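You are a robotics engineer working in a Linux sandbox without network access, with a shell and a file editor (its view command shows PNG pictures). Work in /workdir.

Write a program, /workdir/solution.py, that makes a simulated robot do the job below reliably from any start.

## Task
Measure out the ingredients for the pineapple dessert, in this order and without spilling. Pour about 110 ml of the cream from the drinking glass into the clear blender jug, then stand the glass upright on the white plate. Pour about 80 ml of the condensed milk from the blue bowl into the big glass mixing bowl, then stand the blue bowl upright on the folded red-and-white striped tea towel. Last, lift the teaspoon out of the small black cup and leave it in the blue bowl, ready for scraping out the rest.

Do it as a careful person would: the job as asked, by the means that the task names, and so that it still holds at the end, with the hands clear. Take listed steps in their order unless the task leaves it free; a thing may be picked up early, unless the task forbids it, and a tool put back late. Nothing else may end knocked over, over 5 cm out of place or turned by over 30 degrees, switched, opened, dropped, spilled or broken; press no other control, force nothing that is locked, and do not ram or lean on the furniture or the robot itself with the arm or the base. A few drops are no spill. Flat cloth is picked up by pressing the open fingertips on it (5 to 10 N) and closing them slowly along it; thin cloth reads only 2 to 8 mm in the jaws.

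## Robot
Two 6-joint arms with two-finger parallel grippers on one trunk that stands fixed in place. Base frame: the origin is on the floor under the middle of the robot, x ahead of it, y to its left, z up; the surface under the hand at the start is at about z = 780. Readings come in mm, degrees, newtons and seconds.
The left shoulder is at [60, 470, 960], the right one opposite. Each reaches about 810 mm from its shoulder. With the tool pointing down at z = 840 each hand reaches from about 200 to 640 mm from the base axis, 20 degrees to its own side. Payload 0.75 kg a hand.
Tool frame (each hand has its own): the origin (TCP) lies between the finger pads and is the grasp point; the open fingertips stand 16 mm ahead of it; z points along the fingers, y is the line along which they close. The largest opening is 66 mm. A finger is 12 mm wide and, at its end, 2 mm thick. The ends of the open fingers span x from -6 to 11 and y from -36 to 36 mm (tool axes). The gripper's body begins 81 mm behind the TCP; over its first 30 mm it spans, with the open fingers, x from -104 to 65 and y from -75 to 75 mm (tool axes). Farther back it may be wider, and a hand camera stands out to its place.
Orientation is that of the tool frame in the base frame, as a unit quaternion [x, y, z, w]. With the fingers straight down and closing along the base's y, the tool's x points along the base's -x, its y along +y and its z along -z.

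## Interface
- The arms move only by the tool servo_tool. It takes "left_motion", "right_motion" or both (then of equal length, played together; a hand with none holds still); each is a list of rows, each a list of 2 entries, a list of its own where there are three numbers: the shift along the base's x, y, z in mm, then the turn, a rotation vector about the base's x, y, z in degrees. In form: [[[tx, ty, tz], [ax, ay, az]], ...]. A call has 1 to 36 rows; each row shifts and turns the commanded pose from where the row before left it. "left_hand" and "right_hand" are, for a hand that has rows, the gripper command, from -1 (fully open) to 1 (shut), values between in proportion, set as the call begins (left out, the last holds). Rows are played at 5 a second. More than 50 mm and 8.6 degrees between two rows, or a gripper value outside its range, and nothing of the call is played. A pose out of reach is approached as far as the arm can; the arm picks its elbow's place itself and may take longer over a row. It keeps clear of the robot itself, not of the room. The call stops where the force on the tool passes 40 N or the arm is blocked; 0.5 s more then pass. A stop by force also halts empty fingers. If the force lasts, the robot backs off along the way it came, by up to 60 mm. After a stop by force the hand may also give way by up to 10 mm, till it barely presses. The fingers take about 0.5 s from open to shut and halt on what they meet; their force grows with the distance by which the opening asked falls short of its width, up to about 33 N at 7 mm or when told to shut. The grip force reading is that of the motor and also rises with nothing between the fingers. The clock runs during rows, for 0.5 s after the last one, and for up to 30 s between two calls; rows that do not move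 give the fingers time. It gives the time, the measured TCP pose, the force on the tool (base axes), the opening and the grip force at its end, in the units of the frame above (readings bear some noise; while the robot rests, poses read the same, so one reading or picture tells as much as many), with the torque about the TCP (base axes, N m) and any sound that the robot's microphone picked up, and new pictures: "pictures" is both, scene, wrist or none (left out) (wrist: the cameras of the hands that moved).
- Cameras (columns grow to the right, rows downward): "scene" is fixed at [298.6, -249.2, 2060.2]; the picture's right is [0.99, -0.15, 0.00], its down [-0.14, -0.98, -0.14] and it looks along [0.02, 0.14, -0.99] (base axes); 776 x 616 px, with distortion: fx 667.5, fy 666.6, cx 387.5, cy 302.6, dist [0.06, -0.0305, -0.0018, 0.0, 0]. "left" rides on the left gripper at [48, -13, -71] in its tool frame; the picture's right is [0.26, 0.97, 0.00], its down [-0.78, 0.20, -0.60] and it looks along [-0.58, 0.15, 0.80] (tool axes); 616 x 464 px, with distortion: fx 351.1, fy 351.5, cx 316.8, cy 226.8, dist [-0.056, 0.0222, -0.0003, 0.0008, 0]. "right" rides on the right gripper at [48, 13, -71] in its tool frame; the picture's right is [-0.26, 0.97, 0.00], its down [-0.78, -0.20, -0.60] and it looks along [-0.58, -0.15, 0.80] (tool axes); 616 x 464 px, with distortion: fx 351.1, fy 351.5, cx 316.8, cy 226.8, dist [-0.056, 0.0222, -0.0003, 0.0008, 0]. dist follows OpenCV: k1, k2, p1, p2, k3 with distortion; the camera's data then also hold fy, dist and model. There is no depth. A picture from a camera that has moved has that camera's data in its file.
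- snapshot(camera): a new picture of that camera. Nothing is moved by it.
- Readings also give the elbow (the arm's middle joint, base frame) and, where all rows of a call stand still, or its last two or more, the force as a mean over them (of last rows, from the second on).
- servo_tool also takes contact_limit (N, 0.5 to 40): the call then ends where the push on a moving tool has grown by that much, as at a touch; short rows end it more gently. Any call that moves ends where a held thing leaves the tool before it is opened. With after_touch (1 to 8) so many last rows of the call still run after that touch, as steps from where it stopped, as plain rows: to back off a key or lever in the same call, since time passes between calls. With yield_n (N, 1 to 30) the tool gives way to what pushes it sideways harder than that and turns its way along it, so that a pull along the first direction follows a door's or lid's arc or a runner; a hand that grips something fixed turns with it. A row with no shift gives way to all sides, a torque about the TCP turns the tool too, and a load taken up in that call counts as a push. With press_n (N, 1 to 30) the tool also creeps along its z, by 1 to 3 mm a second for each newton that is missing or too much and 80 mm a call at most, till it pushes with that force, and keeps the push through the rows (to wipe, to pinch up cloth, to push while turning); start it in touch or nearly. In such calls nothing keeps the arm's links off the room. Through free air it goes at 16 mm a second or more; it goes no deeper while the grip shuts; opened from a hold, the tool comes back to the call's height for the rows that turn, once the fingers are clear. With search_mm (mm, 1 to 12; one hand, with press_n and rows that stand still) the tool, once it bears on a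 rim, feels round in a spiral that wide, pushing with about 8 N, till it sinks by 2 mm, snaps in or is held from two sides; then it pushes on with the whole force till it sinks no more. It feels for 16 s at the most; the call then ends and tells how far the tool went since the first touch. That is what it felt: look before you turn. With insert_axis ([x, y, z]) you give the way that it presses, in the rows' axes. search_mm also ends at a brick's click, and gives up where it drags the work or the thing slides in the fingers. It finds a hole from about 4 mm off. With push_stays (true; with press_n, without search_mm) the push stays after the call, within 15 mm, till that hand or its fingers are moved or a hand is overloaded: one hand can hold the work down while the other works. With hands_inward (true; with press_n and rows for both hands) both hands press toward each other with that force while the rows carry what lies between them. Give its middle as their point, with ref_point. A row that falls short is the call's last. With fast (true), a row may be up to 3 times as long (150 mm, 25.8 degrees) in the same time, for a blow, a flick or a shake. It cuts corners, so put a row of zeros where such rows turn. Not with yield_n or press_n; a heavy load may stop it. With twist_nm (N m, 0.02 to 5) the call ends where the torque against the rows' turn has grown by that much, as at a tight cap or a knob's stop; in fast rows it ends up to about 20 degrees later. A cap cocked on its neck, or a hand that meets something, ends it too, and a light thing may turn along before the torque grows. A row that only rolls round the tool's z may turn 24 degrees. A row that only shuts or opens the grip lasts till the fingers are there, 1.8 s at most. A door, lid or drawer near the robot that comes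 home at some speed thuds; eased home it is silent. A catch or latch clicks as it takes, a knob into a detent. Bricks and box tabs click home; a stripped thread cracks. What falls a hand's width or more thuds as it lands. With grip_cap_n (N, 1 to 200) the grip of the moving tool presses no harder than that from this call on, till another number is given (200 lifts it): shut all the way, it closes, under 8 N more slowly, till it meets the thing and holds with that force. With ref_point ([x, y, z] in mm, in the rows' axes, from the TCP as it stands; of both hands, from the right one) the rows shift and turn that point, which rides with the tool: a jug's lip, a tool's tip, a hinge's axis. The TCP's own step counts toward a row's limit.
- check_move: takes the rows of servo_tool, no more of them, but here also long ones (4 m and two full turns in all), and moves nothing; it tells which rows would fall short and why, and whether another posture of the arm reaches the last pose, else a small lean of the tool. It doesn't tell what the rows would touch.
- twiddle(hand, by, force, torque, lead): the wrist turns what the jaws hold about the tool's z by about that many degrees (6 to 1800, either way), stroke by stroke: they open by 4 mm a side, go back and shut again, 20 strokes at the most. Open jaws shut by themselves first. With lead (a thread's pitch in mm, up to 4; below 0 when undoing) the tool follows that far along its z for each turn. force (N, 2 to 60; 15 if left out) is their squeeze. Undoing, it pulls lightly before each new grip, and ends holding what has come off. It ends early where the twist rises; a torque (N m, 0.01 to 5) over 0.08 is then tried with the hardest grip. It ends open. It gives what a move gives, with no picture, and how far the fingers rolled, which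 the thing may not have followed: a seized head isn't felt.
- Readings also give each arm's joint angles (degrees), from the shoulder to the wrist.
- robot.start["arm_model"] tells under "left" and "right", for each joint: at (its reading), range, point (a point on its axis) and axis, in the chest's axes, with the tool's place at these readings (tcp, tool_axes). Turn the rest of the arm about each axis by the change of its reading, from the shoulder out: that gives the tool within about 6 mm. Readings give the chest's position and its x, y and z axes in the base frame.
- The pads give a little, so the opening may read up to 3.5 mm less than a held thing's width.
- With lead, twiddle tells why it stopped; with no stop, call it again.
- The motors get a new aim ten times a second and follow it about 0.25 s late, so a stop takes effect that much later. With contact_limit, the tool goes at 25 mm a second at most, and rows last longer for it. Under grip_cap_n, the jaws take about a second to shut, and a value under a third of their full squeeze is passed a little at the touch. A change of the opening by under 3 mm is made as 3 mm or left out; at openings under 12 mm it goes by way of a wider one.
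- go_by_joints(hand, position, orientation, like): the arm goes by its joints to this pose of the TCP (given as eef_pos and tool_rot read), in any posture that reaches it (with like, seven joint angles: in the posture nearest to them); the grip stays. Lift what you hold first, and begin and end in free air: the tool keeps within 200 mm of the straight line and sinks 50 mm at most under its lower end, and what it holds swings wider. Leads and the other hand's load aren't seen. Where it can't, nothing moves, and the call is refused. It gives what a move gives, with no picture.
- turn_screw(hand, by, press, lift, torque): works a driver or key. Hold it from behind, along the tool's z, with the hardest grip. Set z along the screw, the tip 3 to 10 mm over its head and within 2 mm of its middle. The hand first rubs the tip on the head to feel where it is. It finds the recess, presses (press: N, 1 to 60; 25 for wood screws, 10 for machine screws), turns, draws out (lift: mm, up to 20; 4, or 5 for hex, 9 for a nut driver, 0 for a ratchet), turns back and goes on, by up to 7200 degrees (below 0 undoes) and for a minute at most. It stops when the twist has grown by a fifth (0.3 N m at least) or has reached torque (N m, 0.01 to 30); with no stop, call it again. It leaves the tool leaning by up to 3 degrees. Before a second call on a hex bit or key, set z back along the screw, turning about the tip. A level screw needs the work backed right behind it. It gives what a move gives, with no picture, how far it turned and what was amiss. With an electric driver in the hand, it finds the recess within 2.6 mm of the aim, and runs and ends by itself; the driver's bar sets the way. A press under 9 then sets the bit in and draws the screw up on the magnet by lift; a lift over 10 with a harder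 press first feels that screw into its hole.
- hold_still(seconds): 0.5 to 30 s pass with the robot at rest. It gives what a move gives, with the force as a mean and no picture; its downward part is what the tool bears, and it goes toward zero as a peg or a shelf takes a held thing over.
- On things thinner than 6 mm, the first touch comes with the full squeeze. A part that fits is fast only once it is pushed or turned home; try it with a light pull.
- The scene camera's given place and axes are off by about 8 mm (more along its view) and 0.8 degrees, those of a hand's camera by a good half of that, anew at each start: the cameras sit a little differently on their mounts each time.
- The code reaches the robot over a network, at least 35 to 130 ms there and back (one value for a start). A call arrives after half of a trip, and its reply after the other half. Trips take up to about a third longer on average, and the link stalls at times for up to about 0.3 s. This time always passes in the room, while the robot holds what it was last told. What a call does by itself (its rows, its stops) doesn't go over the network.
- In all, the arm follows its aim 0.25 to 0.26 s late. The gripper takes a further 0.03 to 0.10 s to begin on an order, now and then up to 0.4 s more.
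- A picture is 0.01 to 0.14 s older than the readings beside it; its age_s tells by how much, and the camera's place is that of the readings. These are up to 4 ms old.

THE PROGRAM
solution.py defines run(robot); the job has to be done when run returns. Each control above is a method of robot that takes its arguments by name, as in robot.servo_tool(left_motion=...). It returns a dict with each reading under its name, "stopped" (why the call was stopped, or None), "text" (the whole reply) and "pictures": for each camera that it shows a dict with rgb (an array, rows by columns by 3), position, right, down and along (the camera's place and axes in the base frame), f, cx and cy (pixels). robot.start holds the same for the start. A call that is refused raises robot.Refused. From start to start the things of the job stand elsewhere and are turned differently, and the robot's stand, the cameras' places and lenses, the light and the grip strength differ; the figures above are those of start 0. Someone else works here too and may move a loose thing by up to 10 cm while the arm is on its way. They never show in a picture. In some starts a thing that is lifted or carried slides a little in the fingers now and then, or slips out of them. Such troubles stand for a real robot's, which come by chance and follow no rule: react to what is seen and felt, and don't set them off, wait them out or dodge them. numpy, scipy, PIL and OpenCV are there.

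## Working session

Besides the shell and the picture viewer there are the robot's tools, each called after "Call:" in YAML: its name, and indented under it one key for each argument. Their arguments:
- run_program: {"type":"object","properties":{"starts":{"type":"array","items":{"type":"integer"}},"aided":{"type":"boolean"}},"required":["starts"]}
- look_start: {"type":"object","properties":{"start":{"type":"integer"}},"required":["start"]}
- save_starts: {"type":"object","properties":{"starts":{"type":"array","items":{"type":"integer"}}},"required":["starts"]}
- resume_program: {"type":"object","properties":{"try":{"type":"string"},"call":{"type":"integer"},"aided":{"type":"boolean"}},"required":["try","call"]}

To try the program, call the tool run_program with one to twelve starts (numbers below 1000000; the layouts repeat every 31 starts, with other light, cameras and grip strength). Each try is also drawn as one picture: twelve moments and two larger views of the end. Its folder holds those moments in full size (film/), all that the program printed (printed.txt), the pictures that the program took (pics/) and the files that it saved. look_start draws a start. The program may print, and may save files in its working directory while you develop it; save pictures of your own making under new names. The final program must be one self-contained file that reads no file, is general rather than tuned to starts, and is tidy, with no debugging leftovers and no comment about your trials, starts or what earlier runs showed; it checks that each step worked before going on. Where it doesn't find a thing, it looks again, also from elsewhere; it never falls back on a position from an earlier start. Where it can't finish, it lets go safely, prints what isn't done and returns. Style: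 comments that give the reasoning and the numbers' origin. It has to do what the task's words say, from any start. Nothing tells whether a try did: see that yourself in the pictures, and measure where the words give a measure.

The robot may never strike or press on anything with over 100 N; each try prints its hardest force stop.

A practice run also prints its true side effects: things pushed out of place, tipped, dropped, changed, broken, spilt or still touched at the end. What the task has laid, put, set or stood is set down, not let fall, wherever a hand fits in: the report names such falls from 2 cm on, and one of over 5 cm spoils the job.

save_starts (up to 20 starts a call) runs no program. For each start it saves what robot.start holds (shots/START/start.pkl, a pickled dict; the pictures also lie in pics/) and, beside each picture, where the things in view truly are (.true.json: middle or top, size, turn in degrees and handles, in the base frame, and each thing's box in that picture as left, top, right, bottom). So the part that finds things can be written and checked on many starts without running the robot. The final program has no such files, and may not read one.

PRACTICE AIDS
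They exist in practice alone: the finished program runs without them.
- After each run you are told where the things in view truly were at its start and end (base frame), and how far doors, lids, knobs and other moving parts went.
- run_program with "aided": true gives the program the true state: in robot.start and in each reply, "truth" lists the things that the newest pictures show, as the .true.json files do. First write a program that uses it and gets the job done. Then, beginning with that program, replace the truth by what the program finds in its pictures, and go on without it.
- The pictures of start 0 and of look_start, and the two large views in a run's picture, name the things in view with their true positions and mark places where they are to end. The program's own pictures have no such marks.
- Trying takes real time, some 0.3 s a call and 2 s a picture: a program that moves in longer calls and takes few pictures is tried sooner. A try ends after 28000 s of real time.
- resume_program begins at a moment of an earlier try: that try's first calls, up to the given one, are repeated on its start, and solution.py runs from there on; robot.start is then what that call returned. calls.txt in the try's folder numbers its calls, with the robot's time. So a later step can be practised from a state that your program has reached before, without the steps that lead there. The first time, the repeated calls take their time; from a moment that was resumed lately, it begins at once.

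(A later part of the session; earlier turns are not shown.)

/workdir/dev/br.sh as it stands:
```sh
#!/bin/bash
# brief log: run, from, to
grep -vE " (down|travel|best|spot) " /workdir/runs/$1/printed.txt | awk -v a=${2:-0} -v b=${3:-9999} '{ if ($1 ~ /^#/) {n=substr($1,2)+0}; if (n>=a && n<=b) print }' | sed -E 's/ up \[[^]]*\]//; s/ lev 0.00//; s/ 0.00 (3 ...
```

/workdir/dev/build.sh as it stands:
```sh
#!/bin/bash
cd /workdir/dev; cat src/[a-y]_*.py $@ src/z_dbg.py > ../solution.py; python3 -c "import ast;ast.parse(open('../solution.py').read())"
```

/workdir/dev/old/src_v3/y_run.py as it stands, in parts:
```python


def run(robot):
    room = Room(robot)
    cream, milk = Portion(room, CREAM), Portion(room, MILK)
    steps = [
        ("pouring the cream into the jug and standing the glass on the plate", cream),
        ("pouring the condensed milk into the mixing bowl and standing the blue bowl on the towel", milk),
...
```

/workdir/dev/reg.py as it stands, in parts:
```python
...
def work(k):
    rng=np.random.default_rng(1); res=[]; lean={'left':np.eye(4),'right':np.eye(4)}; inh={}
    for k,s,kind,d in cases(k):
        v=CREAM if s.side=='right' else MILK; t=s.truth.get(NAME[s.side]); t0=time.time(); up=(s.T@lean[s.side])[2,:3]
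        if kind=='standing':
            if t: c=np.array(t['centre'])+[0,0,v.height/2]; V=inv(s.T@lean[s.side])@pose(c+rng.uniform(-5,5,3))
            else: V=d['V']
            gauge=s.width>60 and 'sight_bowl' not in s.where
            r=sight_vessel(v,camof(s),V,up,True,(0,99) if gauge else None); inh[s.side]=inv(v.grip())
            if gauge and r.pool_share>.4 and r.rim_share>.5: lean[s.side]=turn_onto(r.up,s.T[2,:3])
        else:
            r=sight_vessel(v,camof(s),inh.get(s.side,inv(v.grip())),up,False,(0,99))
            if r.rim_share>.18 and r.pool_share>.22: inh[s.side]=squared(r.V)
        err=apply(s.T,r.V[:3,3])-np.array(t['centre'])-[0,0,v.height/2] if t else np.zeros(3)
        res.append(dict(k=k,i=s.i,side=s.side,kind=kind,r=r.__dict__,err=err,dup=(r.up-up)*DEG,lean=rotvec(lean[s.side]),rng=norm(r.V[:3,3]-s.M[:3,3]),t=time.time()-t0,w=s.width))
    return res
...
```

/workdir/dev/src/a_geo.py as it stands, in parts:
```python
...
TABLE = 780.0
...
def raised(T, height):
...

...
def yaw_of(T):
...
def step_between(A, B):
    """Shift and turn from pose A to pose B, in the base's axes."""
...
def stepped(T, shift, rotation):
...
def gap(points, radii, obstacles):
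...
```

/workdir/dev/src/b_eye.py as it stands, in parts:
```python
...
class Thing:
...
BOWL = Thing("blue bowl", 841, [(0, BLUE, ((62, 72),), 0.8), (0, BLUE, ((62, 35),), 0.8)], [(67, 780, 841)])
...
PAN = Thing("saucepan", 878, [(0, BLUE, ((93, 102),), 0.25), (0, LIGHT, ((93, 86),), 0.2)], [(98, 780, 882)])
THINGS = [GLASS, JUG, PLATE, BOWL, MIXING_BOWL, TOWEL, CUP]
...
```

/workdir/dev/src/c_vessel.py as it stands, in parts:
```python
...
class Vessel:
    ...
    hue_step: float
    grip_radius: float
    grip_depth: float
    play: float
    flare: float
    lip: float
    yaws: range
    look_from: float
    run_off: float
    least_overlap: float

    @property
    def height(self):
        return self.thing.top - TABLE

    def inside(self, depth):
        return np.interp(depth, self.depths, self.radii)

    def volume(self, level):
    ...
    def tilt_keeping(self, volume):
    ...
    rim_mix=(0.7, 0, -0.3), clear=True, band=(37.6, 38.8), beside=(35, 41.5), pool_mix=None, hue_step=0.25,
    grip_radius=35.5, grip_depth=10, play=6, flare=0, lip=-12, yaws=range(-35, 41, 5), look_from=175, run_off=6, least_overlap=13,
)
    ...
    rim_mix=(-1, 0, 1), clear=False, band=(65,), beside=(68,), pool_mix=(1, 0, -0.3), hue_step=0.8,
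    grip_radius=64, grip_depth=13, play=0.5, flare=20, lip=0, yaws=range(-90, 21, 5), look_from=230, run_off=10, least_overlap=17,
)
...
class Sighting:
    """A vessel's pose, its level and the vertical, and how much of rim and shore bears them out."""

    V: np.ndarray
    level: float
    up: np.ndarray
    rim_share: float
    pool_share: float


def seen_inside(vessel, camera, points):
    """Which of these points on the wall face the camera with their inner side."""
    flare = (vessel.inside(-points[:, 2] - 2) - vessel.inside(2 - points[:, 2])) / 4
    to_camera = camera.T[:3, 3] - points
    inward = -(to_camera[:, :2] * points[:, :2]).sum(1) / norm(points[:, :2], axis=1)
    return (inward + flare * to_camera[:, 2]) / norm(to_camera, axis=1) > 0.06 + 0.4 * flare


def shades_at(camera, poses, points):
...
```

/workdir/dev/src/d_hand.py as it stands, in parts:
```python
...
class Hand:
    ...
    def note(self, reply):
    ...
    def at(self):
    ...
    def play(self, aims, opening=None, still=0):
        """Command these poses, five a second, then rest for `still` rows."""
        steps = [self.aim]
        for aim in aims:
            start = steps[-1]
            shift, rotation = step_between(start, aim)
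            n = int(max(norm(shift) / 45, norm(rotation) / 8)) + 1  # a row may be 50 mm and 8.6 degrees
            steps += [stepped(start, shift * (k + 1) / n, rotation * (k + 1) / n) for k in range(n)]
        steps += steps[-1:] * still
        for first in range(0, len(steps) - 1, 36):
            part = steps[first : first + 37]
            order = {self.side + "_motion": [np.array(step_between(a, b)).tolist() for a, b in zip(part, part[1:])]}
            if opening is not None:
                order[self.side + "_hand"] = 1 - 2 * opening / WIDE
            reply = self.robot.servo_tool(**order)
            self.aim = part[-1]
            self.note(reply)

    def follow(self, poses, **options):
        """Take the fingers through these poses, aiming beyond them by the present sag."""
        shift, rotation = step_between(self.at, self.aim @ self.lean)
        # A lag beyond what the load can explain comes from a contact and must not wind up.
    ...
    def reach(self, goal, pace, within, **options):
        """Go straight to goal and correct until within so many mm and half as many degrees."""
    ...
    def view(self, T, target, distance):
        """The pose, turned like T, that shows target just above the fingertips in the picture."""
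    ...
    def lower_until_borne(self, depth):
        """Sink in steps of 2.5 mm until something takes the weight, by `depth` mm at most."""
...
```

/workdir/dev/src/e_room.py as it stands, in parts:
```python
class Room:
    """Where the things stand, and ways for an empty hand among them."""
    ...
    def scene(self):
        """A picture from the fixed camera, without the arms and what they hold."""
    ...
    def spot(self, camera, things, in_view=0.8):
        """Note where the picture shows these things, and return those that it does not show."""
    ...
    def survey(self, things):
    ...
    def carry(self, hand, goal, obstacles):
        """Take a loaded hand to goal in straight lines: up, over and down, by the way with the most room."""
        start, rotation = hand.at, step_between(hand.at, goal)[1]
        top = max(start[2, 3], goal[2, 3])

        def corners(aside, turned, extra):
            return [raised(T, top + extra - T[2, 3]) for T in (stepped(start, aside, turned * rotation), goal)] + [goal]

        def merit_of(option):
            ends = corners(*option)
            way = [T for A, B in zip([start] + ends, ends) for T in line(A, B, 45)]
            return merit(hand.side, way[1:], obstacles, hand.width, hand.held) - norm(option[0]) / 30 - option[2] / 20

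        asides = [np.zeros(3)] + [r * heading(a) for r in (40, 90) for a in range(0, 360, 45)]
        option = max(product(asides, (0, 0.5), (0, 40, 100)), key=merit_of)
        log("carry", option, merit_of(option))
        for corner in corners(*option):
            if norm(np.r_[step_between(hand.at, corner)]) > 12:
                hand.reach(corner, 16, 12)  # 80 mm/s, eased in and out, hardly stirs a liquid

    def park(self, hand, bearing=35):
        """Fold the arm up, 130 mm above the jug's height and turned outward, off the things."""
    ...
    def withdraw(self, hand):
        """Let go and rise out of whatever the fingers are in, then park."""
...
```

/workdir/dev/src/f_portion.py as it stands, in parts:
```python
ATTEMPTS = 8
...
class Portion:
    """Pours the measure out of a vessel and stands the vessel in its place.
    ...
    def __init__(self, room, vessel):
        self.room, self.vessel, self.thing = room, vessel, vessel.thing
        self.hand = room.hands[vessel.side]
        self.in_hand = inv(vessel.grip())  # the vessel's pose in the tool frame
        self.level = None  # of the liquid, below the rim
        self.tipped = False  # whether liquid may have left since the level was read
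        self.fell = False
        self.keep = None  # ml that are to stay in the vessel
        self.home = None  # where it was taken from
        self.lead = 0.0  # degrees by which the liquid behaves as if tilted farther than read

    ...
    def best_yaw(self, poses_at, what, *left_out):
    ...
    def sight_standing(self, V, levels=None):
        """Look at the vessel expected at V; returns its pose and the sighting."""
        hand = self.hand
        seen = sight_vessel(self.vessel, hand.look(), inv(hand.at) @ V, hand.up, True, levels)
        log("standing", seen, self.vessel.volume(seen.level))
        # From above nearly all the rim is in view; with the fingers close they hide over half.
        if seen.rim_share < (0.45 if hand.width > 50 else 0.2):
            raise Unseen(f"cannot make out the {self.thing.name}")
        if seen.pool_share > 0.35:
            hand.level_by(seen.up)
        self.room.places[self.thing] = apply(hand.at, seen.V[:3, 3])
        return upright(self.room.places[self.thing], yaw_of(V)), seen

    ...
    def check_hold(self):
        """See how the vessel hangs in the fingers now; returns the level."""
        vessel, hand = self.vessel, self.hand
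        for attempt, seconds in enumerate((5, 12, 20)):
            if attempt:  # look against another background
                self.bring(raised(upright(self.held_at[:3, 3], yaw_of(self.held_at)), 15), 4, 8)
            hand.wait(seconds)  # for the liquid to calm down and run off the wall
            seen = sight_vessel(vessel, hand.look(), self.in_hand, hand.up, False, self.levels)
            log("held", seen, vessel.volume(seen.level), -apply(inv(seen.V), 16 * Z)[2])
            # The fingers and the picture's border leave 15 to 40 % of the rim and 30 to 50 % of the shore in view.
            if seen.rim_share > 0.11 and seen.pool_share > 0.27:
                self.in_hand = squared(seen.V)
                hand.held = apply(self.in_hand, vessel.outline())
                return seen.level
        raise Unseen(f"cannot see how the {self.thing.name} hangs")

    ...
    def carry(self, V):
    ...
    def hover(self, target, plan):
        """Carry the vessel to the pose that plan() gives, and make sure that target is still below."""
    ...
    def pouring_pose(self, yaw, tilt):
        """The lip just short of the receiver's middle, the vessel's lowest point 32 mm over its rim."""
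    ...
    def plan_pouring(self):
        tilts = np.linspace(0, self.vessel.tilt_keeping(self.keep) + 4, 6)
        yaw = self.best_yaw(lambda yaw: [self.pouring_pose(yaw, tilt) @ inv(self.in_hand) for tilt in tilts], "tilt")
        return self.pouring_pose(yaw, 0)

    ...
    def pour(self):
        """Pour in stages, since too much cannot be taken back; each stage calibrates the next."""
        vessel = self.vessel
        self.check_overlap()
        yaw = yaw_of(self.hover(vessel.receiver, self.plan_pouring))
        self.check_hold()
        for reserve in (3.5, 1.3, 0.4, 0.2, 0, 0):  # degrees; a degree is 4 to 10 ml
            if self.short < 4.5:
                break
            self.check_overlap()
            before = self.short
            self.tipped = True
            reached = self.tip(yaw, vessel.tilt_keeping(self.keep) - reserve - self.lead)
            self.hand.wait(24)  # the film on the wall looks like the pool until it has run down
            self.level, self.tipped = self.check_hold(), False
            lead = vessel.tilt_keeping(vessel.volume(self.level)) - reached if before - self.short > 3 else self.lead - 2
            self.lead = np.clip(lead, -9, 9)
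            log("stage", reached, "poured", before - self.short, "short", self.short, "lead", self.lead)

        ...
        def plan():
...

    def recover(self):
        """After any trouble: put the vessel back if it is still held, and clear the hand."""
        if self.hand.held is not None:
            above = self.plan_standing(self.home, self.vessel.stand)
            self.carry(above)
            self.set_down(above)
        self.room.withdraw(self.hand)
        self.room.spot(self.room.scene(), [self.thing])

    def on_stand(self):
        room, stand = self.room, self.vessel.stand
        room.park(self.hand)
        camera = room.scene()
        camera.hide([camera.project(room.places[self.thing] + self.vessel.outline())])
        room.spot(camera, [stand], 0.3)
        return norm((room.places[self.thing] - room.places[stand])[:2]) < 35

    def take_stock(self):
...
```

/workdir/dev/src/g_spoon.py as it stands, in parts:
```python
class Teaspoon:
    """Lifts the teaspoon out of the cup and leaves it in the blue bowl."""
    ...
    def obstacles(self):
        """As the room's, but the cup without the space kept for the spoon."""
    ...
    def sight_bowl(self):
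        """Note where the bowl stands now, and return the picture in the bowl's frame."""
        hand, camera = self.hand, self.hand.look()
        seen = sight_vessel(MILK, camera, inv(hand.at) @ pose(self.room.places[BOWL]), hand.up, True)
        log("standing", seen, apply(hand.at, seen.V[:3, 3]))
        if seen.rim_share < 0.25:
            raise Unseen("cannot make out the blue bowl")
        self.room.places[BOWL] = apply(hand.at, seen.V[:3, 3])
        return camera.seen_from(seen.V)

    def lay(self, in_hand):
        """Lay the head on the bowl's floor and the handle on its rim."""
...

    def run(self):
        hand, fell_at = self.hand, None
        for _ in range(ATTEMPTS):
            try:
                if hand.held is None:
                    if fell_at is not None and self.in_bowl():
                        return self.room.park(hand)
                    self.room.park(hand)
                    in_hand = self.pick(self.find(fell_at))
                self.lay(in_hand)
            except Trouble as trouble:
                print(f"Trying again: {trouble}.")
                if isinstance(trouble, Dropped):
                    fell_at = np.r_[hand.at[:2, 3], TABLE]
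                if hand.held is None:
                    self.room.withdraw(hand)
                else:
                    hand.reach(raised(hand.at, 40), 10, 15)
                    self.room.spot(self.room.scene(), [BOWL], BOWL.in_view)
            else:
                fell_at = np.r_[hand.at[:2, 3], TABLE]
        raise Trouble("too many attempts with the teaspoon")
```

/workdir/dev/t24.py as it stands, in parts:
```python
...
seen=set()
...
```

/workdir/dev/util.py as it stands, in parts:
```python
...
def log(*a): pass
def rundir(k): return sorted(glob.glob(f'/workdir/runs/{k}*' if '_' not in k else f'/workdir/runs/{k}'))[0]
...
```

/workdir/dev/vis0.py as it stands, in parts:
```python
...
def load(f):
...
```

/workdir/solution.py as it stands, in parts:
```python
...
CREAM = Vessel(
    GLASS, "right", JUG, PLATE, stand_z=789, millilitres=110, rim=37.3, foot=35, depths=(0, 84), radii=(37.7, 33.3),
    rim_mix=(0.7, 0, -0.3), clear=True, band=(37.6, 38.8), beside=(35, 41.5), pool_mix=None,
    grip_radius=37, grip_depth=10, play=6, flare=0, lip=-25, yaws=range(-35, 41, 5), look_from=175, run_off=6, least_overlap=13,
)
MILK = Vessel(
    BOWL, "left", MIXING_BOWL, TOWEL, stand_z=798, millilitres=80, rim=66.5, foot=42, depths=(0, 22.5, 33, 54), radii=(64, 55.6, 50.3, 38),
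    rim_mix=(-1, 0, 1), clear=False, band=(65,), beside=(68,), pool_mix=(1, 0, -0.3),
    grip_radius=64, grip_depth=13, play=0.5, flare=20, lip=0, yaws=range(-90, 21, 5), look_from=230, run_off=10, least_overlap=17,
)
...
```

```bash
cd /workdir/dev; grep -h -i "reach" /workdir/runs/01[4-8]*/printed.txt | cut -c1-260 | sort | uniq -c | sort -rn | head -8; python3 - <<'E'
from util import *
LOG,NOTES=pickle.load(open(rundir('018_start16')+'/log.pkl','rb'))
n=0
for i,e in enumerate(LOG):
    t=e['reply'].get('text','')
    if 'reach' in t:
        n+=1
        if n<3: print(i+1,e['where'],len(e['kw'].get('right_motion',[])),e['reply'].get('stopped'),'\n',t[:500],[k for k in e['reply']])
E
./br.sh 018_start16 30 100 | grep -v held | head -40
```

```text
      1 #98 left hand out of reach, approached as far as the arm can: row 1 (row 1: joint 6 at its end (1 is at the shoulder); short by 8.0 mm and 4.0 degrees)
      1 #97 left hand out of reach, approached as far as the arm can: row 4 (row 4: joint 6 at its end (1 is at the shoulder); short by 12.0 mm and 5.0 degrees)
      1 #95 right hand out of reach, approached as far as the arm can: row 8 (row 8: the arm is stretched; short by 4.0 mm and 0.0 degrees)
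      1 #94 right hand out of reach, approached as far as the arm can: row 5 (row 5: the arm is stretched; short by 9.0 mm and 1.0 degrees)
      1 #93 right hand out of reach, approached as far as the arm can: row 3 (row 3: the arm is stretched; short by 8.0 mm and 1.0 degrees)
      1 #91 right hand out of reach, approached as far as the arm can: row 10 (row 10: the arm is stretched; short by 9.0 mm and 2.0 degrees)
      1 #90 right hand out of reach, approached as far as the arm can: row 17 (row 17: the arm is stretched; short by 11.0 mm and 2.0 degrees)
      1 #89 left hand out of reach, approached as far as the arm can: row 1 (row 1: joint 6 at its end (1 is at the shoulder); short by 8.0 mm and 4.0 degrees)
74 play<follow<reach<carry<carry<recover 36 None 
 time_s: 245.3
left_eef_pos: [285.5, 629.2, 1118.3]
left_tool_rot: [-0.302, 0.953, -0.001, -0.002]
left_ft_force: [0.1, 0.3, -0.4]
left_wrist_torque: [0.06, 0.01, 0.03]
left_width: 66.0
left_gripper_force: 0.1
left_joint angles: [-35.2, -14.7, 0.0, 94.6, 0.0, 100.4, -0.2]
left_elbow: [45.1, 459.0, 1265.1]
right_eef_pos: [561.2, -280.8, 1154.3]
right_tool_rot: [0.817, 0.542, 0.187, -0.067]
right_ft_force: [6.3, 1.7, 3.4]
right_wrist_torque: [-0.07, 0.52, 0.15]
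right_width: 3.7
right_gripper_force: ['stopped', 'text', 'time_s', 'left_eef_pos', 'left_tool_rot', 'left_ft_force', 'left_wrist_torque', 'left_width', 'left_gripper_force', 'left_joint angles', 'left_elbow', 'right_eef_pos', 'right_tool_rot', 'right_ft_force', 'right_wrist_torque', 'right_width', 'right_gripper_force', 'right_joint angles', 'right_elbow', 'right hand out of reach, approached as far as the arm can', "right joints allow a turn about the tool's z of", 'chest position', 'chest axes', 'truth', 'pictures']
76 play<follow<reach<carry<carry<recover 4 None 
 time_s: 246.8
left_eef_pos: [285.5, 629.2, 1118.3]
left_tool_rot: [-0.302, 0.953, -0.001, -0.002]
left_ft_force: [-1.2, 0.0, 1.0]
left_wrist_torque: [0.01, -0.02, 0.01]
left_width: 66.0
left_gripper_force: 0.0
left_joint angles: [-35.2, -14.7, 0.0, 94.6, 0.0, 100.4, -0.2]
left_elbow: [45.1, 459.0, 1265.1]
right_eef_pos: [561.9, -281.8, 1151.9]
right_tool_rot: [0.818, 0.541, 0.184, -0.067]
right_ft_force: [3.6, 1.3, 1.7]
right_wrist_torque: [-0.09, 0.43, 0.11]
right_width: 3.7
right_gripper_force ['stopped', 'text', 'time_s', 'left_eef_pos', 'left_tool_rot', 'left_ft_force', 'left_wrist_torque', 'left_width', 'left_gripper_force', 'left_joint angles', 'left_elbow', 'right_eef_pos', 'right_tool_rot', 'right_ft_force', 'right_wrist_torque', 'right_width', 'right_gripper_force', 'right_joint angles', 'right_elbow', 'right hand out of reach, approached as far as the arm can', "right joints allow a turn about the tool's z of", 'chest position', 'chest axes', 'truth', 'pictures']
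#36 carry [[-40. 0. 0.] 0 0] 36.23
#41 carry [[0. 0. 0.] 0 0] 47.42
#44 carry [[0. 0. 0.] 0 0] 38.02
Trying again: cannot see how the drinking glass hangs.
#73 carry [[0. 0. 0.] 0 0] -29.15
#74 right hand out of reach, approached as far as the arm can: row 30 (row 30: the arm is stretched; short by 7.0 mm and 0.0 degrees)
#76 right hand out of reach, approached as far as the arm can: row 1 (row 1: the arm is stretched; short by 6.0 mm and 0.0 degrees)
```

```bash
cd /workdir/dev; python3 tr.py 018_start16 right 34-48 | cut -c1-150;  python3 tr.py 018_start16 right 70-84 | cut -c1-150; python3 - <<'E'
from util import *
LOG,NOTES=pickle.load(open(rundir('018_start16')+'/log.pkl','rb'))
for i in (73,75,78): print([l for l in LOG[i]['reply']['text'].split('\n') if ':' not in l or 'reach' in l or 'allow' in l])
print([ (n[0],n[2]) for n in NOTES if n[1]=='spot'][:9])
E
```

```text
35 63.0 play<follow<reach<brin [ 585.4 -300.7  894.3] aim- [ 8.3  2.9 33.8] [ 1.7 -4.3  0.2] F [ -2.4   0.  -12. ] w 6.0 32.8 
37 69.1 play<follow<reach<carr [ 556.7 -297.9 1128.2] aim- [-3.   0.1 20. ] [ 1.6 -3.   0.3] F [-13.6  -3.5 -16.6] w 6.0 32.8 
38 70.3 play<follow<reach<carr [ 549.1 -300.  1107.8] aim- [-6.7 -0.6 26.6] [ 1.8 -3.7  0.4] F [28.2  6.9  9.1] w 6.0 33.7 
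39 77.7 play<follow<reach<carr [ 287.1  -87.4 1125.5] aim- [-1.  -0.8 15.6] [ 3.  -1.6  0.4] F [ -3.4  -6.3 -13.8] w 6.0 33.2 
40 78.9 play<follow<reach<carr [ 292.1  -86.6 1120.3] aim- [-0.2 -1.9  9.7] [ 2.6 -0.8  0.2] F [5.7 8.8 5.2] w 6.0 32.7 
42 81.5 play<follow<reach<carr [ 291.8  -87.1 1192.5] aim- [ 0.1 -1.4  8. ] [ 1.8 -0.7  0.1] F [-10.8 -14.9 -20.4] w 6.0 33.2 
43 85.1 play<follow<reach<carr [ 225.2 -204.7 1190.9] aim- [-3.2 -4.6  8. ] [ 2.3 -1.   0.5] F [ 7.  10.1  6.3] w 6.0 33.1 
45 89.1 play<follow<reach<carr [ 289.   -92.5 1190.7] aim- [0.7 0.3 8.2] [ 2.  -0.8  0.5] F [-10.1 -15.8 -20.6] w 5.3 33.3 
46 91.4 play<follow<reach<carr [ 295.6  -83.4 1103.3] aim- [-2.1 -4.  19.3] [ 3.2 -1.7  0.6] F [12.2 16.1  5.8] w 5.3 32.7 
47 92.6 play<follow<reach<carr [ 292.5  -86.7 1114.3] aim- [-1.7 -4.9 19.4] [ 3.3 -1.8  0.4] F [10.3 14.8  3. ] w 5.3 32.6 
48 98.2 wait<check_hold<pour   [ 292.3  -87.3 1114.4] aim- [-1.5 -4.3 19.3] [ 3.3 -1.8  0.4] F [ 7.1 11.  -0.6] w 5.3 33.0 
71 217.2 play<follow<reach<brin [ 286.5  -92.  1155.2] aim- [ 0.9 -0.2  7.6] [ 1.7 -0.5  0.3] F [ -9.7 -14.4 -16.8] w 4.4 32.8 
72 237.8 wait<check_hold<pour   [ 286.6  -90.9 1156.1] aim- [ 0.8 -1.3  6.7] [ 1.6 -0.5  0.3] F [-2.  -4.7 -5.7] w 4.4 33.2 
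74 245.3 play<follow<reach<carr [ 561.2 -280.8 1154.3] aim- [ 25.  -19.7   8.5] [ 1.1 -1.2 -2. ] F [6.3 1.7 3.4] w 3.7 32.2 
75 246.0 play<follow<reach<carr [ 561.2 -280.9 1152.7] aim- [ 25.  -19.6  10.1] [ 1.2 -1.4 -2. ] F [5.5 1.2 5.1] w 3.7 33.0 
76 246.8 play<follow<reach<carr [ 561.9 -281.8 1151.9] aim- [ 48.5 -36.9  14.3] [ 0.8 -2.4 -4.2] F [3.6 1.3 1.7] w 3.7 32.7 
77 248.3 play<follow<reach<carr [ 567.5 -286.7 1152.2] aim- [ 48.9 -36.   13. ] [ 0.6 -2.4 -4.5] F [-17.4  -3.6 -14.5] w 3.7 33.3 
78 249.7 play<follow<reach<carr [ 568.3 -287.3 1154.6] aim- [ 48.6 -35.1   9.9] [ 0.6 -1.8 -3.8] F [-5.9 -1.4 -3.8] w 3.7 32.9 
79 255.2 play<follow<reach<carr [ 564.2 -287.8  914.2] aim- [ 53.2 -34.5   8.3] [ 0.7 -2.1 -4.2] F [3.1 1.2 2.8] w 3.7 32.8 
80 256.6 play<follow<reach<carr [ 562.6 -287.6  907.1] aim- [ 56.1 -33.1  14.1] [ 0.9 -2.5 -4. ] F [-18.3  -4.6  -4. ] w 3.7 33.1 
81 258.0 play<follow<reach<carr [ 562.1 -285.7  907. ] aim- [ 56.9 -33.3  17.5] [ 0.8 -2.7 -3.8] F [-16.4  -2.7  -6.2] w 3.7 32.9 
82 259.4 play<follow<reach<carr [ 562.1 -283.6  909.4] aim- [ 56.6 -35.1  16.9] [ 0.8 -3.1 -3.8] F [-16.2  -3.6  -6.2] w 3.7 33.2 
83 264.9 wait<check_hold<set_do [ 563.5 -283.9  910.2] aim- [ 55.2 -34.8  16.1] [ 0.7 -2.9 -4. ] F [-10.9  -3.4  -3.6] w 3.7 32.7 
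['right hand out of reach, approached as far as the arm can: row 30 (row 30: the arm is stretched; short by 7.0 mm and 0.0 degrees)', "right joints allow a turn about the tool's z of: [40.0, -310.0]"]
['right hand out of reach, approached as far as the arm can: row 1 (row 1: the arm is stretched; short by 6.0 mm and 0.0 degrees)', "right joints allow a turn about the tool's z of: [40.0, -310.0]"]
["right joints allow a turn about the tool's z of: [50.0, -290.0]"]
[(4, ['drinking glass', array([ 623., -328.,  872.]), np.float64(0.9176775614420573)]), (4, ['blender jug', array([ 370. , -110.5, 1001. ]), np.float64(0.8427479426066081)]), (4, ['white plate', array([ 359.8, -383.4,  800. ]), np.float64(0.9521427154541016)]), (4, ['blue bowl', array([508.4, 103.8, 841. ]), np.float64(0.9827753067016601)]), (4, ['mixing bowl', array([510.7, 304.2, 881. ]), np.float64(0.790020243326823)]), (4, ['tea towel', array([343.7,  92.9, 798. ]), np.float64(0.6690371831258138)]), (4, ['black cup', array([649.8,  88.7, 836. ]), np.float64(0.8763586044311523)]), (5, ['saucepan', array([800., 117., 878.]), np.float64(0.5884731769561767)]), (6, ['drinking glass', array([ 623., -328.,  872.]), np.float64(0.9287785212198894)])]
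```

```bash
cd /workdir/dev; sed -i "s/True,(0,99) if gauge else None)/True,((15,50) if d['level']<46 else (28,80)) if gauge else None)/; s/^        else:\$/        else:\n            continue/" reg.py; sed -i "s/if gauge and r.pool_share>.4 and r.rim_share>.5/if gauge and r.pool_share>.55 and r.rim_share>.5/" reg.py; export OMP_NUM_THREADS=1; time python3 reg.py 018_start1 018_start3 018_start7 018_start12 018_start16 018_start0 > reg.txt; wc -l reg.txt; cut -c1-100 reg.txt | sed -E 's/ stan//; s/\[ +/[/g; s/ +/ /g' | awk 'NR<=110'
```

```text
221 reg.txt
8_1 9 r 285 err [-3. 14. 3.] sh 0.86 1.00 lev 40.2 dup [-4.9 2.1 -1.3] 
8_1 11 r 176 err [0. 4. 6.] sh 0.85 0.92 lev 43.3 dup [0.1 -0. 0. ] 
8_1 13 r 173 err [2. 4. 7.] sh 0.85 1.00 lev 42.3 dup [0.5 0.1 0.2] 
8_1 15 r 173 err [2. 4. 7.] sh 0.85 0.99 lev 42.3 dup [-0. -0. -0.] 
8_1 18 r 133 err [4. -6. 6.] sh 0.89 0.00 
8_1 21 r 114 err [5. -7. 6.] sh 0.95 0.00 
8_1 23 r 88 err [7. -9. 6.] sh 0.92 0.00 
8_1 89 r 283 err [-2. 16. 8.] sh 0.91 0.87 lev 69.8 dup [0.1 -1.2 -0. ] 
8_1 92 r 172 err [2. 7. 8.] sh 0.85 0.57 lev 73.5 dup [-0.1 0. -0. ] 
8_1 94 r 171 err [3. 7. 8.] sh 0.84 0.59 lev 73.0 dup [0.1 -0. 0. ] 
8_1 101 l 285 err [14. 21. 14.] sh 0.97 0.98 lev 22.6 dup [-4. 1. -2.1] 
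8_1 103 l 240 err [13. 18. 10.] sh 1.00 1.00 lev 22.7 dup [0.1 0.1 0.1] 
8_1 106 l 228 err [14. 17. 13.] sh 1.00 1.00 lev 22.7 dup [-0.2 -0.3 -0.2] 
8_1 112 l 281 err [14. 21. 14.] sh 1.00 0.98 lev 22.6 dup [0.1 0. 0.1] 
8_1 114 l 230 err [13. 16. 13.] sh 1.00 1.00 lev 22.7 dup [-0. 0.1 0. ] 
8_1 116 l 230 err [13. 16. 13.] sh 1.00 1.00 lev 22.7 dup [0. -0.1 -0. ] 
8_1 119 l 165 err [12. 8. 8.] sh 1.00 0.00 
8_1 122 l 146 err [12. 7. 8.] sh 0.98 0.00 
8_1 124 l 124 err [11. 4. 8.] sh 1.00 0.00 
8_1 202 l 273 err [24. 16. 17.] sh 1.00 0.98 lev 32.0 dup [0.2 -0.3 0.1] 
8_1 205 l 229 err [21. 14. 16.] sh 1.00 1.00 lev 32.0 dup [-0. 0.1 0. ] 
8_1 207 l 227 err [22. 14. 15.] sh 1.00 1.00 lev 32.0 dup [-0.1 0.1 0. ] 
8_1 232 l 227 err [-11. 14. -6.] sh 0.97 0.00 
8_1 235 l 205 err [-10. 13. -7.] sh 0.92 0.00 
8_1 238 l 166 err [-11. 8. -4.] sh 0.91 0.00 
8_1 240 l 138 err [-12. 6. 2.] sh 0.77 0.00 
8_1 248 l 227 err [23. 11. 15.] sh 0.97 0.00 
8_3 9 r 284 err [-1. 13. 3.] sh 0.97 0.99 lev 36.3 dup [-4.5 1.3 -1.3] 
8_3 11 r 176 err [1. 4. 5.] sh 0.96 1.00 lev 38.4 dup [0.2 -0.1 0. ] 
8_3 13 r 175 err [3. 3. 7.] sh 0.97 0.98 lev 38.2 dup [0.2 0.1 0.1] 
8_3 16 r 132 err [4. -7. 5.] sh 0.99 0.00 
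8_3 18 r 112 err [6. -8. 5.] sh 0.99 0.00 
8_3 20 r 81 err [8. -10. 4.] sh 1.00 0.00 
8_3 76 r 289 err [-1. 15. 4.] sh 0.99 1.00 lev 47.9 dup [-0.1 0.4 -0. ] 
8_3 78 r 175 err [3. 3. 7.] sh 0.95 1.00 lev 50.2 dup [0.1 0. 0. ] 
8_3 80 r 172 err [3. 3. 7.] sh 0.95 0.98 lev 50.3 dup [0.2 0.1 0.1] 
8_3 84 r 134 err [3. -7. 4.] sh 0.96 0.00 
8_3 86 r 110 err [5. -9. 4.] sh 0.99 0.00 
8_3 88 r 81 err [7. -11. 4.] sh 0.99 0.00 
8_3 137 r 286 err [7. 13. 4.] sh 1.00 0.93 lev 63.7 dup [0.5 -2.4 0.1] 
8_3 140 r 173 err [6. 7. 5.] sh 0.99 0.78 lev 65.0 dup [0.4 0.1 0.1] 
8_3 142 r 170 err [6. 6. 5.] sh 0.98 0.72 lev 65.5 dup [-0.2 0. -0.1] 
8_3 148 l 281 err [-7. -6. 1.] sh 1.00 0.99 lev 22.4 dup [-0.3 0.1 -0.1] 
8_3 150 l 235 err [-7. -5. -0.] sh 1.00 1.00 lev 22.5 dup [0.1 0. 0.1] 
8_3 152 l 229 err [-7. -5. -1.] sh 1.00 1.00 lev 22.5 dup [0.1 -0. 0.1] 
8_3 156 l 162 err [-8. -3. -2.] sh 1.00 0.00 
8_3 160 l 140 err [-8. -3. -2.] sh 0.98 0.00 
8_3 164 l 116 err [-8. -2. -3.] sh 0.87 0.00 
8_3 251 l 286 err [-8. -7. 0.] sh 1.00 0.94 lev 31.0 dup [-0. 0.6 0.2] 
8_3 253 l 231 err [-7. -6. -0.] sh 1.00 0.93 lev 31.1 dup [0.1 -0.2 0. ] 
8_3 255 l 230 err [-7. -6. 0.] sh 1.00 0.91 lev 31.0 dup [0.1 0.1 0.1] 
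8_3 263 l 161 err [-9. -3. -2.] sh 1.00 0.00 
8_3 267 l 140 err [-9. -2. -2.] sh 0.98 0.00 
8_3 269 l 120 err [-6. -3. -4.] sh 0.81 0.00 
8_3 307 l 274 err [-11. -5. -1.] sh 1.00 0.91 lev 30.9 dup [-0.1 0.1 -0. ] 
8_3 310 l 232 err [-9. -4. -1.] sh 1.00 0.96 lev 30.9 dup [-0. -0.1 -0. ] 
8_3 312 l 230 err [-9. -4. -1.] sh 1.00 0.96 lev 30.9 dup [0.1 0.1 0.1] 
8_3 335 l 195 err [2. -3. 3.] sh 0.95 0.00 
8_3 338 l 160 err [2. -2. 2.] sh 0.98 0.00 
8_3 340 l 138 err [1. -1. 1.] sh 0.96 0.00 
8_3 349 l 231 err [-9. -4. -1.] sh 0.97 0.00 
8_7 9 r 289 err [-2. 2. -3.] sh 0.91 1.00 lev 39.4 dup [-0.3 1.1 0. ] 
8_7 13 r 169 err [-1. -0. 0.] sh 0.95 1.00 lev 42.8 dup [-0.7 0.3 -0.2] 
8_7 15 r 178 err [-1. -0. 0.] sh 0.93 1.00 lev 42.6 dup [0.1 0. 0. ] 
8_7 21 r 289 err [-2. 2. -4.] sh 0.99 1.00 lev 39.6 dup [0.3 -0.1 0.1] 
8_7 25 r 171 err [-1. -1. 0.] sh 0.90 1.00 lev 42.7 dup [-0.2 0.1 -0.1] 
8_7 27 r 171 err [-0. -0. 0.] sh 0.90 0.99 lev 42.6 dup [-0.1 -0. -0. ] 
8_7 31 r 135 err [-0. -2. 0.] sh 0.96 0.00 
8_7 36 r 112 err [0. -3. 1.] sh 0.96 0.00 
8_7 39 r 83 err [1. -3. 1.] sh 0.98 0.00 
8_7 127 r 285 err [-3. 1. -2.] sh 0.97 0.42 lev 56.5 dup [2.7 -1.4 1. ] 
8_7 130 r 173 err [-1. -0. 1.] sh 0.95 0.70 lev 75.5 dup [0.1 -0.2 0. ] 
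8_7 132 r 172 err [-1. -0. 1.] sh 0.93 0.73 lev 75.4 dup [-0. -0. -0.] 
8_7 139 l 287 err [-6. -1. -1.] sh 1.00 0.98 lev 22.6 dup [2.3 -2.1 0.8] 
8_7 141 l 234 err [-6. 1. -3.] sh 1.00 0.97 lev 22.6 dup [0.1 -0.2 0. ] 
8_7 144 l 230 err [-5. 1. -2.] sh 1.00 0.98 lev 22.6 dup [0.2 -0. 0.1] 
8_7 148 l 168 err [0. 7. 1.] sh 0.98 0.00 
8_7 152 l 141 err [0. 8. 1.] sh 1.00 0.00 
8_7 155 l 118 err [1. 10. 0.] sh 0.98 0.00 
8_7 217 l 289 err [-6. -1. -1.] sh 1.00 0.94 lev 28.0 dup [-0.1 0.5 0.1] 
8_7 219 l 232 err [-6. 1. -2.] sh 1.00 0.94 lev 28.0 dup [0.1 -0.1 -0. ] 
8_7 221 l 229 err [-5. 1. -2.] sh 1.00 0.95 lev 28.0 dup [-0. 0. 0.] 
8_7 225 l 167 err [0. 7. 1.] sh 0.98 0.00 
8_7 228 l 141 err [1. 8. 1.] sh 0.98 0.00 
8_7 231 l 117 err [2. 9. -1.] sh 0.88 0.00 
8_7 249 l 290 err [4. -23. -30.] sh 0.30 0.11 lev 50.3 dup [-0.4 1.2 0.3] 
8_7 255 l 316 err [3. -26. -23.] sh 0.26 0.15 lev 47.4 dup [0.3 2.9 1.7] 
8_7 261 l 268 err [3. -21. -24.] sh 0.22 0.17 lev 50.5 dup [0.1 -2.8 -1.1] 
8_7 270 l 300 err [10. -19. -41.] sh 0.33 0.13 lev 49.7 dup [2.2 -2.3 0.7] 
8_7 276 l 309 err [2. -26. -17.] sh 0.26 0.15 lev 54.0 dup [2.8 1.2 2.7] 
8_7 282 l 263 err [1. -22. -20.] sh 0.31 0.17 lev 48.2 dup [1.7 1.3 1.9] 
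8_7 291 l 293 err [6. -22. -32.] sh 0.33 0.13 lev 51.6 dup [1.9 -0.4 1.2] 
8_7 297 l 318 err [5. -25. -26.] sh 0.27 0.16 lev 47.6 dup [1.3 2.5 2.3] 
8_7 303 l 262 err [2. -21. -19.] sh 0.31 0.17 lev 49.4 dup [2.9 0.9 2.6] 
8_7 312 l 291 err [6. -22. -32.] sh 0.32 0.14 lev 51.4 dup [1.6 -0.2 1.1] 
8_7 318 l 312 err [3. -25. -20.] sh 0.26 0.22 lev 52.0 dup [2.9 -2.5 1.1] 
8_7 324 l 258 err [1. -23. -19.] sh 0.32 0.17 lev 49.1 dup [2.1 1.1 2.1] 
8_7 333 l 300 err [8. -20. -40.] sh 0.32 0.15 lev 51.5 dup [0.8 -0.7 0.2] 
8_7 339 l 305 err [-1. -26. -12.] sh 0.23 0.18 lev 49.5 dup [2.2 0.5 1.8] 
8_7 345 l 266 err [3. -21. -24.] sh 0.22 0.16 lev 51.0 dup [0.6 -2.7 -0.7] 
8_7 354 l 287 err [4. -22. -29.] sh 0.33 0.03 lev 55.7 dup [0.1 1.8 0.9] 
8_7 360 l 325 err [66. -50. 6.] sh 0.09 0.06 lev 48.4 dup [1. 0.8 1.1] 
8_7 366 l 268 err [4. -20. -25.] sh 0.21 0.18 lev 50.5 dup [1.4 -2.8 -0.2] 
8_12 9 r 294 err [-4. -5. -7.] sh 0.64 1.00 lev 27.1 dup [1.1 0.4 0.4] 
8_12 11 r 173 err [-2. -1. -2.] sh 0.85 0.96 lev 30.0 dup [-0.6 0.3 -0.2] 
8_12 13 r 172 err [-2. -1. -2.] sh 0.85 0.96 lev 30.2 dup [-0.1 0. -0. ] 
8_12 19 r 292 err [-3. -4. -6.] sh 0.91 1.00 lev 27.9 dup [0.5 0.1 0.2] 
8_12 22 r 171 err [-3. -1. -2.] sh 0.87 0.94 lev 30.0 dup [-0.5 -0. -0.2] 
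8_12 24 r 169 err [-2. -1. -2.] sh 0.86 0.94 lev 30.1 dup [-0. 0. -0.] 
8_12 28 r 130 err [-2. 2. -1.] sh 0.84 0.00 
real	2m8.768s
user	3m43.914s
sys	0m3.688s
```

```bash
cd /workdir/dev; cut -c1-100 reg.txt | sed -E 's/ stan//; s/\[ +/[/g; s/ +/ /g; s/ dup.*//' | awk 'NR>110' | awk '{ if ($3=="r" || $(NF-3)<0.8) print }' | head -70
```

```text
8_12 31 r 102 err [-2. 2. -0.] sh 0.94 0.00 
8_12 34 r 75 err [-2. 3. -0.] sh 0.98 0.00 
8_12 130 r 285 err [-2. -6. -3.] sh 0.91 0.96 lev 59.4
8_12 133 r 173 err [-2. -3. -1.] sh 0.85 0.82 lev 61.2
8_12 135 r 173 err [-2. -3. -1.] sh 0.85 0.80 lev 61.4
8_12 283 l 223 err [3. 8. -6.] sh 0.88 0.00 
8_12 286 l 206 err [3. 7. -7.] sh 0.97 0.00 
8_12 288 l 171 err [1. 5. -7.] sh 0.98 0.00 
8_12 290 l 146 err [-0. 5. -7.] sh 1.00 0.00 
8_16 9 r 296 err [-3. -13. -12.] sh 0.86 1.00 lev 29.8
8_16 13 r 172 err [-5. -2. -8.] sh 0.90 1.00 lev 33.0
8_16 17 r 175 err [-2. -4. -6.] sh 0.91 0.98 lev 33.6
8_16 21 r 138 err [-3. 5. -6.] sh 0.85 0.00 
8_16 26 r 105 err [-3. 8. -5.] sh 0.90 0.00 
8_16 29 r 79 err [-3. 10. -5.] sh 0.98 0.00 
8_16 126 r 292 err [2. -12. -6.] sh 0.85 1.00 lev 45.7
8_16 131 r 169 err [-2. -3. -5.] sh 0.93 0.98 lev 47.1
8_16 136 r 171 err [-2. -3. -6.] sh 0.95 0.99 lev 47.1
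8_16 142 r 131 err [-4. 6. -3.] sh 0.95 0.00 
8_16 147 r 110 err [-4. 8. 0.] sh 1.00 0.00 
8_16 157 r 291 err [2. -13. -6.] sh 0.85 0.96 lev 45.7
8_16 162 r 166 err [-2. -3. -6.] sh 0.92 0.98 lev 47.2
8_16 167 r 175 err [-1. -4. -5.] sh 0.92 0.97 lev 47.1
8_16 173 r 132 err [-4. 6. -4.] sh 0.95 0.00 
8_16 178 r 114 err [-3. 9. -4.] sh 0.97 0.00 
8_16 188 r 288 err [1. -12. -6.] sh 0.82 0.99 lev 45.9
8_16 193 r 166 err [-2. -3. -6.] sh 0.84 0.98 lev 47.2
8_16 198 r 168 err [-2. -3. -6.] sh 0.95 0.98 lev 47.4
8_16 204 r 134 err [-4. 6. -3.] sh 0.98 0.00 
8_16 209 r 116 err [-2. 9. -6.] sh 1.00 0.00 
8_16 219 r 287 err [2. -12. -6.] sh 0.86 0.99 lev 45.9
8_16 224 r 167 err [-2. -3. -6.] sh 0.90 0.97 lev 47.2
8_16 229 r 172 err [-1. -4. -6.] sh 0.95 0.97 lev 47.3
8_16 235 r 131 err [-3. 6. -4.] sh 1.00 0.00 
8_16 240 r 113 err [-3. 9. -3.] sh 1.00 0.00 
8_16 250 r 287 err [2. -12. -6.] sh 0.83 0.99 lev 45.8
8_16 255 r 164 err [-2. -3. -6.] sh 0.91 0.96 lev 47.4
8_16 260 r 174 err [-1. -4. -5.] sh 0.94 0.95 lev 47.0
8_16 266 r 132 err [-4. 6. -4.] sh 0.93 0.00 
8_16 271 r 112 err [-4. 8. -1.] sh 1.00 0.00 
8_16 281 r 290 err [2. -12. -6.] sh 0.83 0.96 lev 46.0
8_16 286 r 169 err [-2. -4. -6.] sh 0.95 0.97 lev 47.1
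8_16 291 r 172 err [-1. -3. -6.] sh 0.95 0.98 lev 47.1
8_16 297 r 133 err [-3. 6. -3.] sh 0.86 0.00 
8_16 302 r 115 err [-2. 9. -6.] sh 1.00 0.00 
8_16 312 r 286 err [1. -12. -6.] sh 0.87 0.99 lev 46.0
8_16 317 r 165 err [-2. -3. -6.] sh 0.90 0.97 lev 46.9
8_16 322 r 173 err [-2. -3. -5.] sh 0.94 0.98 lev 47.2
8_16 328 r 131 err [-4. 6. -3.] sh 1.00 0.00 
8_16 333 r 113 err [-3. 9. -4.] sh 1.00 0.00 
8_0 10 r 299 err [-4. 12. 1.] sh 0.91 0.99 lev 35.2
8_0 12 r 175 err [-0. 3. 3.] sh 0.93 0.98 lev 37.6
8_0 14 r 174 err [1. 3. 5.] sh 0.85 0.99 lev 37.1
8_0 17 r 130 err [5. -1. 6.] sh 0.87 0.00 
8_0 19 r 103 err [5. -3. 6.] sh 0.91 0.00 
8_0 22 r 76 err [5. -5. 5.] sh 0.98 0.00 
8_0 84 r 311 err [-3. 12. 2.] sh 0.87 1.00 lev 53.6
8_0 86 r 177 err [1. 4. 5.] sh 0.88 0.98 lev 55.6
8_0 88 r 172 err [2. 3. 5.] sh 0.86 0.99 lev 55.7
8_0 92 r 123 err [5. -1. 6.] sh 0.89 0.00 
8_0 94 r 102 err [6. -3. 6.] sh 0.90 0.00 
8_0 96 r 76 err [6. -5. 5.] sh 0.96 0.00 
8_0 140 r 305 err [-4. 11. 2.] sh 0.89 0.98 lev 53.6
8_0 142 r 177 err [1. 4. 5.] sh 0.85 0.97 lev 55.7
8_0 144 r 175 err [1. 3. 5.] sh 0.84 0.99 lev 55.6
8_0 147 r 124 err [4. -2. 5.] sh 0.87 0.00 
8_0 150 r 100 err [5. -3. 5.] sh 0.92 0.00 
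8_0 153 r 75 err [6. -6. 5.] sh 1.00 0.00 
8_0 264 r 301 err [-4. 11. 3.] sh 0.98 0.98 lev 65.3
8_0 266 r 175 err [1. 4. 5.] sh 0.85 0.98 lev 66.8awk: cmd. line:1: (FILENAME=- FNR=111) fatal: attempt to access field -1
```

```bash
cd /workdir/dev; python3 - <<'E'
def sub(p,*pairs):
    s=open(p).read()
    for a,b in pairs:
        assert s.count(a)==1,(p,a,s.count(a))
        s=s.replace(a,b)
    open(p,'w').write(s)
sub('src/d_hand.py',
("""            self.aim = part[-1]
            self.note(reply)
""","""            self.aim = part[-1]
            self.note(reply)
            if "out of reach" in reply["text"]:  # the rest of the rows has not been played
                self.aim = self.reading
                return
"""))
sub('src/e_room.py',
("""        start, rotation = hand.at, step_between(hand.at, goal)[1]
        top = max(start[2, 3], goal[2, 3])

        def corners(aside, turned, extra):
            return [raised(T, top + extra - T[2, 3]) for T in (stepped(start, aside, turned * rotation), goal)] + [goal]
""","""        start = hand.at
        low, high = sorted((start, goal), key=lambda T: T[2, 3])

        def corners(aside, turned, extra):  # straight above the lower end may be out of reach
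            tops = [raised(T, high[2, 3] + extra - T[2, 3]) for T in (stepped(low, aside, turned * step_between(low, high)[1]), high)]
            return (tops if low is start else tops[::-1]) + [goal]
"""))
sub('src/c_vessel.py',
("    run_off: float\n","    run_off: float\n    lead: float\n"),
("run_off=6,","run_off=6, lead=-4.5,"),("run_off=10,","run_off=10, lead=-3.5,"),
("""    pool_share: float
""","""    pool_share: float

    # A right fit is borne out along 50 to 100 % of what is in view, a wrong one along 40 % at most.
    @property
    def rim_seen(self):
        return self.rim_share > 0.42

    @property
    def pool_seen(self):
        return self.pool_share > 0.55
"""))
sub('src/f_portion.py',
("self.lead = 0.0  #","self.lead = vessel.lead  #"),
("""        # From above nearly all the rim is in view; with the fingers close they hide over half.
        if seen.rim_share < (0.45 if hand.width > 50 else 0.2):
""","""        if not seen.rim_seen:
"""),
("""        if seen.pool_share > 0.35:
            hand.level_by""","""        if seen.pool_seen:
            hand.level_by"""),
("                    if seen.pool_share > 0.35:","                    if seen.pool_seen:"),
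("""            # The fingers and the picture's border leave 15 to 40 % of the rim and 30 to 50 % of the shore in view.
            if seen.rim_share > 0.11 and seen.pool_share > 0.27:
""","""            if seen.rim_seen and seen.pool_seen:
"""),
("""        yaw = yaw_of(self.hover(vessel.receiver, self.plan_pouring))
        self.check_hold()
        for reserve in (3.5, 1.3, 0.4, 0.2, 0, 0):  # degrees; a degree is 4 to 10 ml
""","""        self.hover(vessel.receiver, self.plan_pouring)
        self.check_hold()
        for reserve in (3.5, 1, 0.3, 0, 0, 0):  # degrees; a degree is 4 to 10 ml
"""),
("""            before = self.short
            self.tipped = True
""","""            before, yaw = self.short, yaw_of(self.plan_pouring())  # it may have swivelled in the fingers
            self.tipped = True
"""),
("""        yaw = self.best_yaw(lambda yaw: [self.pouring_pose(yaw, tilt) @ inv(self.in_hand) for tilt in tilts], "tilt")
""","""        yaw = self.best_yaw(lambda yaw: [self.pouring_pose(yaw, tilt) @ inv(self.in_hand) for tilt in tilts], "tilt")
"""),
("self.vessel.tilt_keeping(self.keep) + 4, 6)","self.vessel.tilt_keeping(self.keep) - self.lead, 6)"),
)
sub('src/g_spoon.py',("seen.rim_share < 0.25","not seen.rim_seen"))
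E
grep -n "tilts = np.linspace" src/f_portion.py; cat t24.py | head -40
```

```text
194:        tilts = np.linspace(0, self.vessel.tilt_keeping(self.keep) - self.lead, 6)
from lay import *
import util
seen=set()
rooms=[]
for n in range(31):
    room,T=lay(n); key=tuple(room.places[JUG].round())
    if key in seen: continue
    seen.add(key); rooms.append((n,room))
print([ (n,r.places[JUG][:2].round()) for n,r in rooms])
for lip in (-25,-12,0):
  for pitch in (35,22,10):
    out=[]
    for n,room in rooms:
        v=copy.copy(CREAM); v.lip=lip; p=Portion(room,v); p.in_hand=turn(Y,pitch-35)@p.in_hand if 0 else inv(v.grip()@turn(Y,pitch-35))
        obst=room.obstacles(v.thing)
        sc=[(merit('right',[p.pouring_pose(yaw,t)@inv(p.in_hand) for t in np.linspace(0,84,6)],obst,33),yaw) for yaw in range(-90,91,5)]
        out.append('%3.0f@%-3d'%max(sc))
    print(lip,pitch,' '.join(out))
```

```bash
cd /workdir/dev; python3 - <<'E'
def sub(p,*pairs):
    s=open(p).read()
    for a,b in pairs:
        assert s.count(a)==1,(p,a,s.count(a))
        s=s.replace(a,b)
    open(p,'w').write(s)
sub('src/g_spoon.py',
("""    def run(self):
        hand, fell_at = self.hand, None
        for _ in range(ATTEMPTS):
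            try:
                if hand.held is None:
""","""    def recover(self):
        \"\"\"After any trouble: get clear, with the spoon if it is still held.\"\"\"
        if self.hand.held is None:
            self.room.withdraw(self.hand)
        else:
            self.hand.reach(raised(self.hand.at, 40), 10, 15)
            self.room.spot(self.room.scene(), [BOWL], BOWL.in_view)

    def run(self):
        hand, fell_at, troubled = self.hand, None, False
        for _ in range(ATTEMPTS):
            try:
                if troubled:
                    self.recover()
                troubled = False
                if hand.held is None:
"""),
("""                self.lay(in_hand)
            except Trouble as trouble:
                print(f"Trying again: {trouble}.")
                if isinstance(trouble, Dropped):
                    fell_at = np.r_[hand.at[:2, 3], TABLE]
                if hand.held is None:
                    self.room.withdraw(hand)
                else:
                    hand.reach(raised(hand.at, 40), 10, 15)
                    self.room.spot(self.room.scene(), [BOWL], BOWL.in_view)
            else:
                fell_at = np.r_[hand.at[:2, 3], TABLE]
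""","""                self.lay(in_hand)
                fell_at = np.r_[hand.at[:2, 3], TABLE]
            except Trouble as trouble:
                print(f"Trying again: {trouble}.")
                troubled = True
                if isinstance(trouble, Dropped):
                    fell_at = np.r_[hand.at[:2, 3], TABLE]
"""))
s=open('src/g_spoon.py').read().replace('fell_at','left_at'); open('src/g_spoon.py','w').write(s)
open('src/y_run.py','w').write('''

def let_go(room, step):
    """Put back what is held or, failing that, set it on whatever is below; then clear the hand."""
    hand = step.hand
    with suppress(Trouble):
        step.recover()
    if hand.held is not None:
        with suppress(Trouble):
            for height in (20, -20):  # the joints' friction has to be turned round before a touch can be felt
                hand.reach(raised(hand.at, height), 6, 10)
            hand.lower_until_borne(350)
        with suppress(Trouble):
            room.withdraw(hand)


def run(robot):
    room = Room(robot)
    milk = Portion(room, MILK)
    steps = [
        (Portion(room, CREAM), "pouring the cream into the jug and standing the glass on the plate"),
        (milk, "pouring the condensed milk into the mixing bowl and standing the blue bowl on the towel"),
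        (Teaspoon(room, milk), "leaving the teaspoon in the blue bowl"),
    ]
    try:
        for hand in room.hands.values():
            room.park(hand)
        room.survey(THINGS)
        room.spot(room.scene(), [PAN])
        while steps:
            steps[0][0].run()
            steps.pop(0)
        print("Done.")
    except (Trouble, robot.Refused) as trouble:
        print(f"Stopped: {trouble}.")
        with suppress(robot.Refused):
            let_go(room, steps[0][0])
        for _, description in steps:
            print(f"Not done: {description}.")
''')
E
cat > x_cal.py <<'E'


# calibration: pour onto the free table where the vessel stood, so that the report tells the millilitres
_pour, _hover = Portion.pour, Portion.hover
def _table_hover(self, target, plan):
    if target is not self.vessel.receiver: return _hover(self, target, plan)
    self.carry(plan())
def _table_pour(self):
    v = self.vessel; real = v.receiver; spot = Thing("spot", 800, [], [(1, 780, 781)])
    best = None
    for dx in range(-120, 121, 20):
        for dy in range(-120, 121, 20):
            p = np.r_[self.home[:2] + [dx, dy], 900]
            free = gap(np.array([[p[0], p[1], 790.]]), 0, self.room.obstacles(self.thing)[1:])
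            if 330 < p[0] < 620 and (best is None or min(free, 90) - np.hypot(dx, dy) / 10 > best[0]): best = (min(free, 90) - np.hypot(dx, dy) / 10, p)
    self.room.places[spot] = best[1]; v.receiver = spot; log("calspot", best[0], best[1])
    try: _pour(self)
    finally: v.receiver = real; del self.room.places[spot]
Portion.pour, Portion.hover = _table_pour, _table_hover
Teaspoon.run = lambda self: None
E
./build.sh x_cal.py
```

```text
(no output)
```

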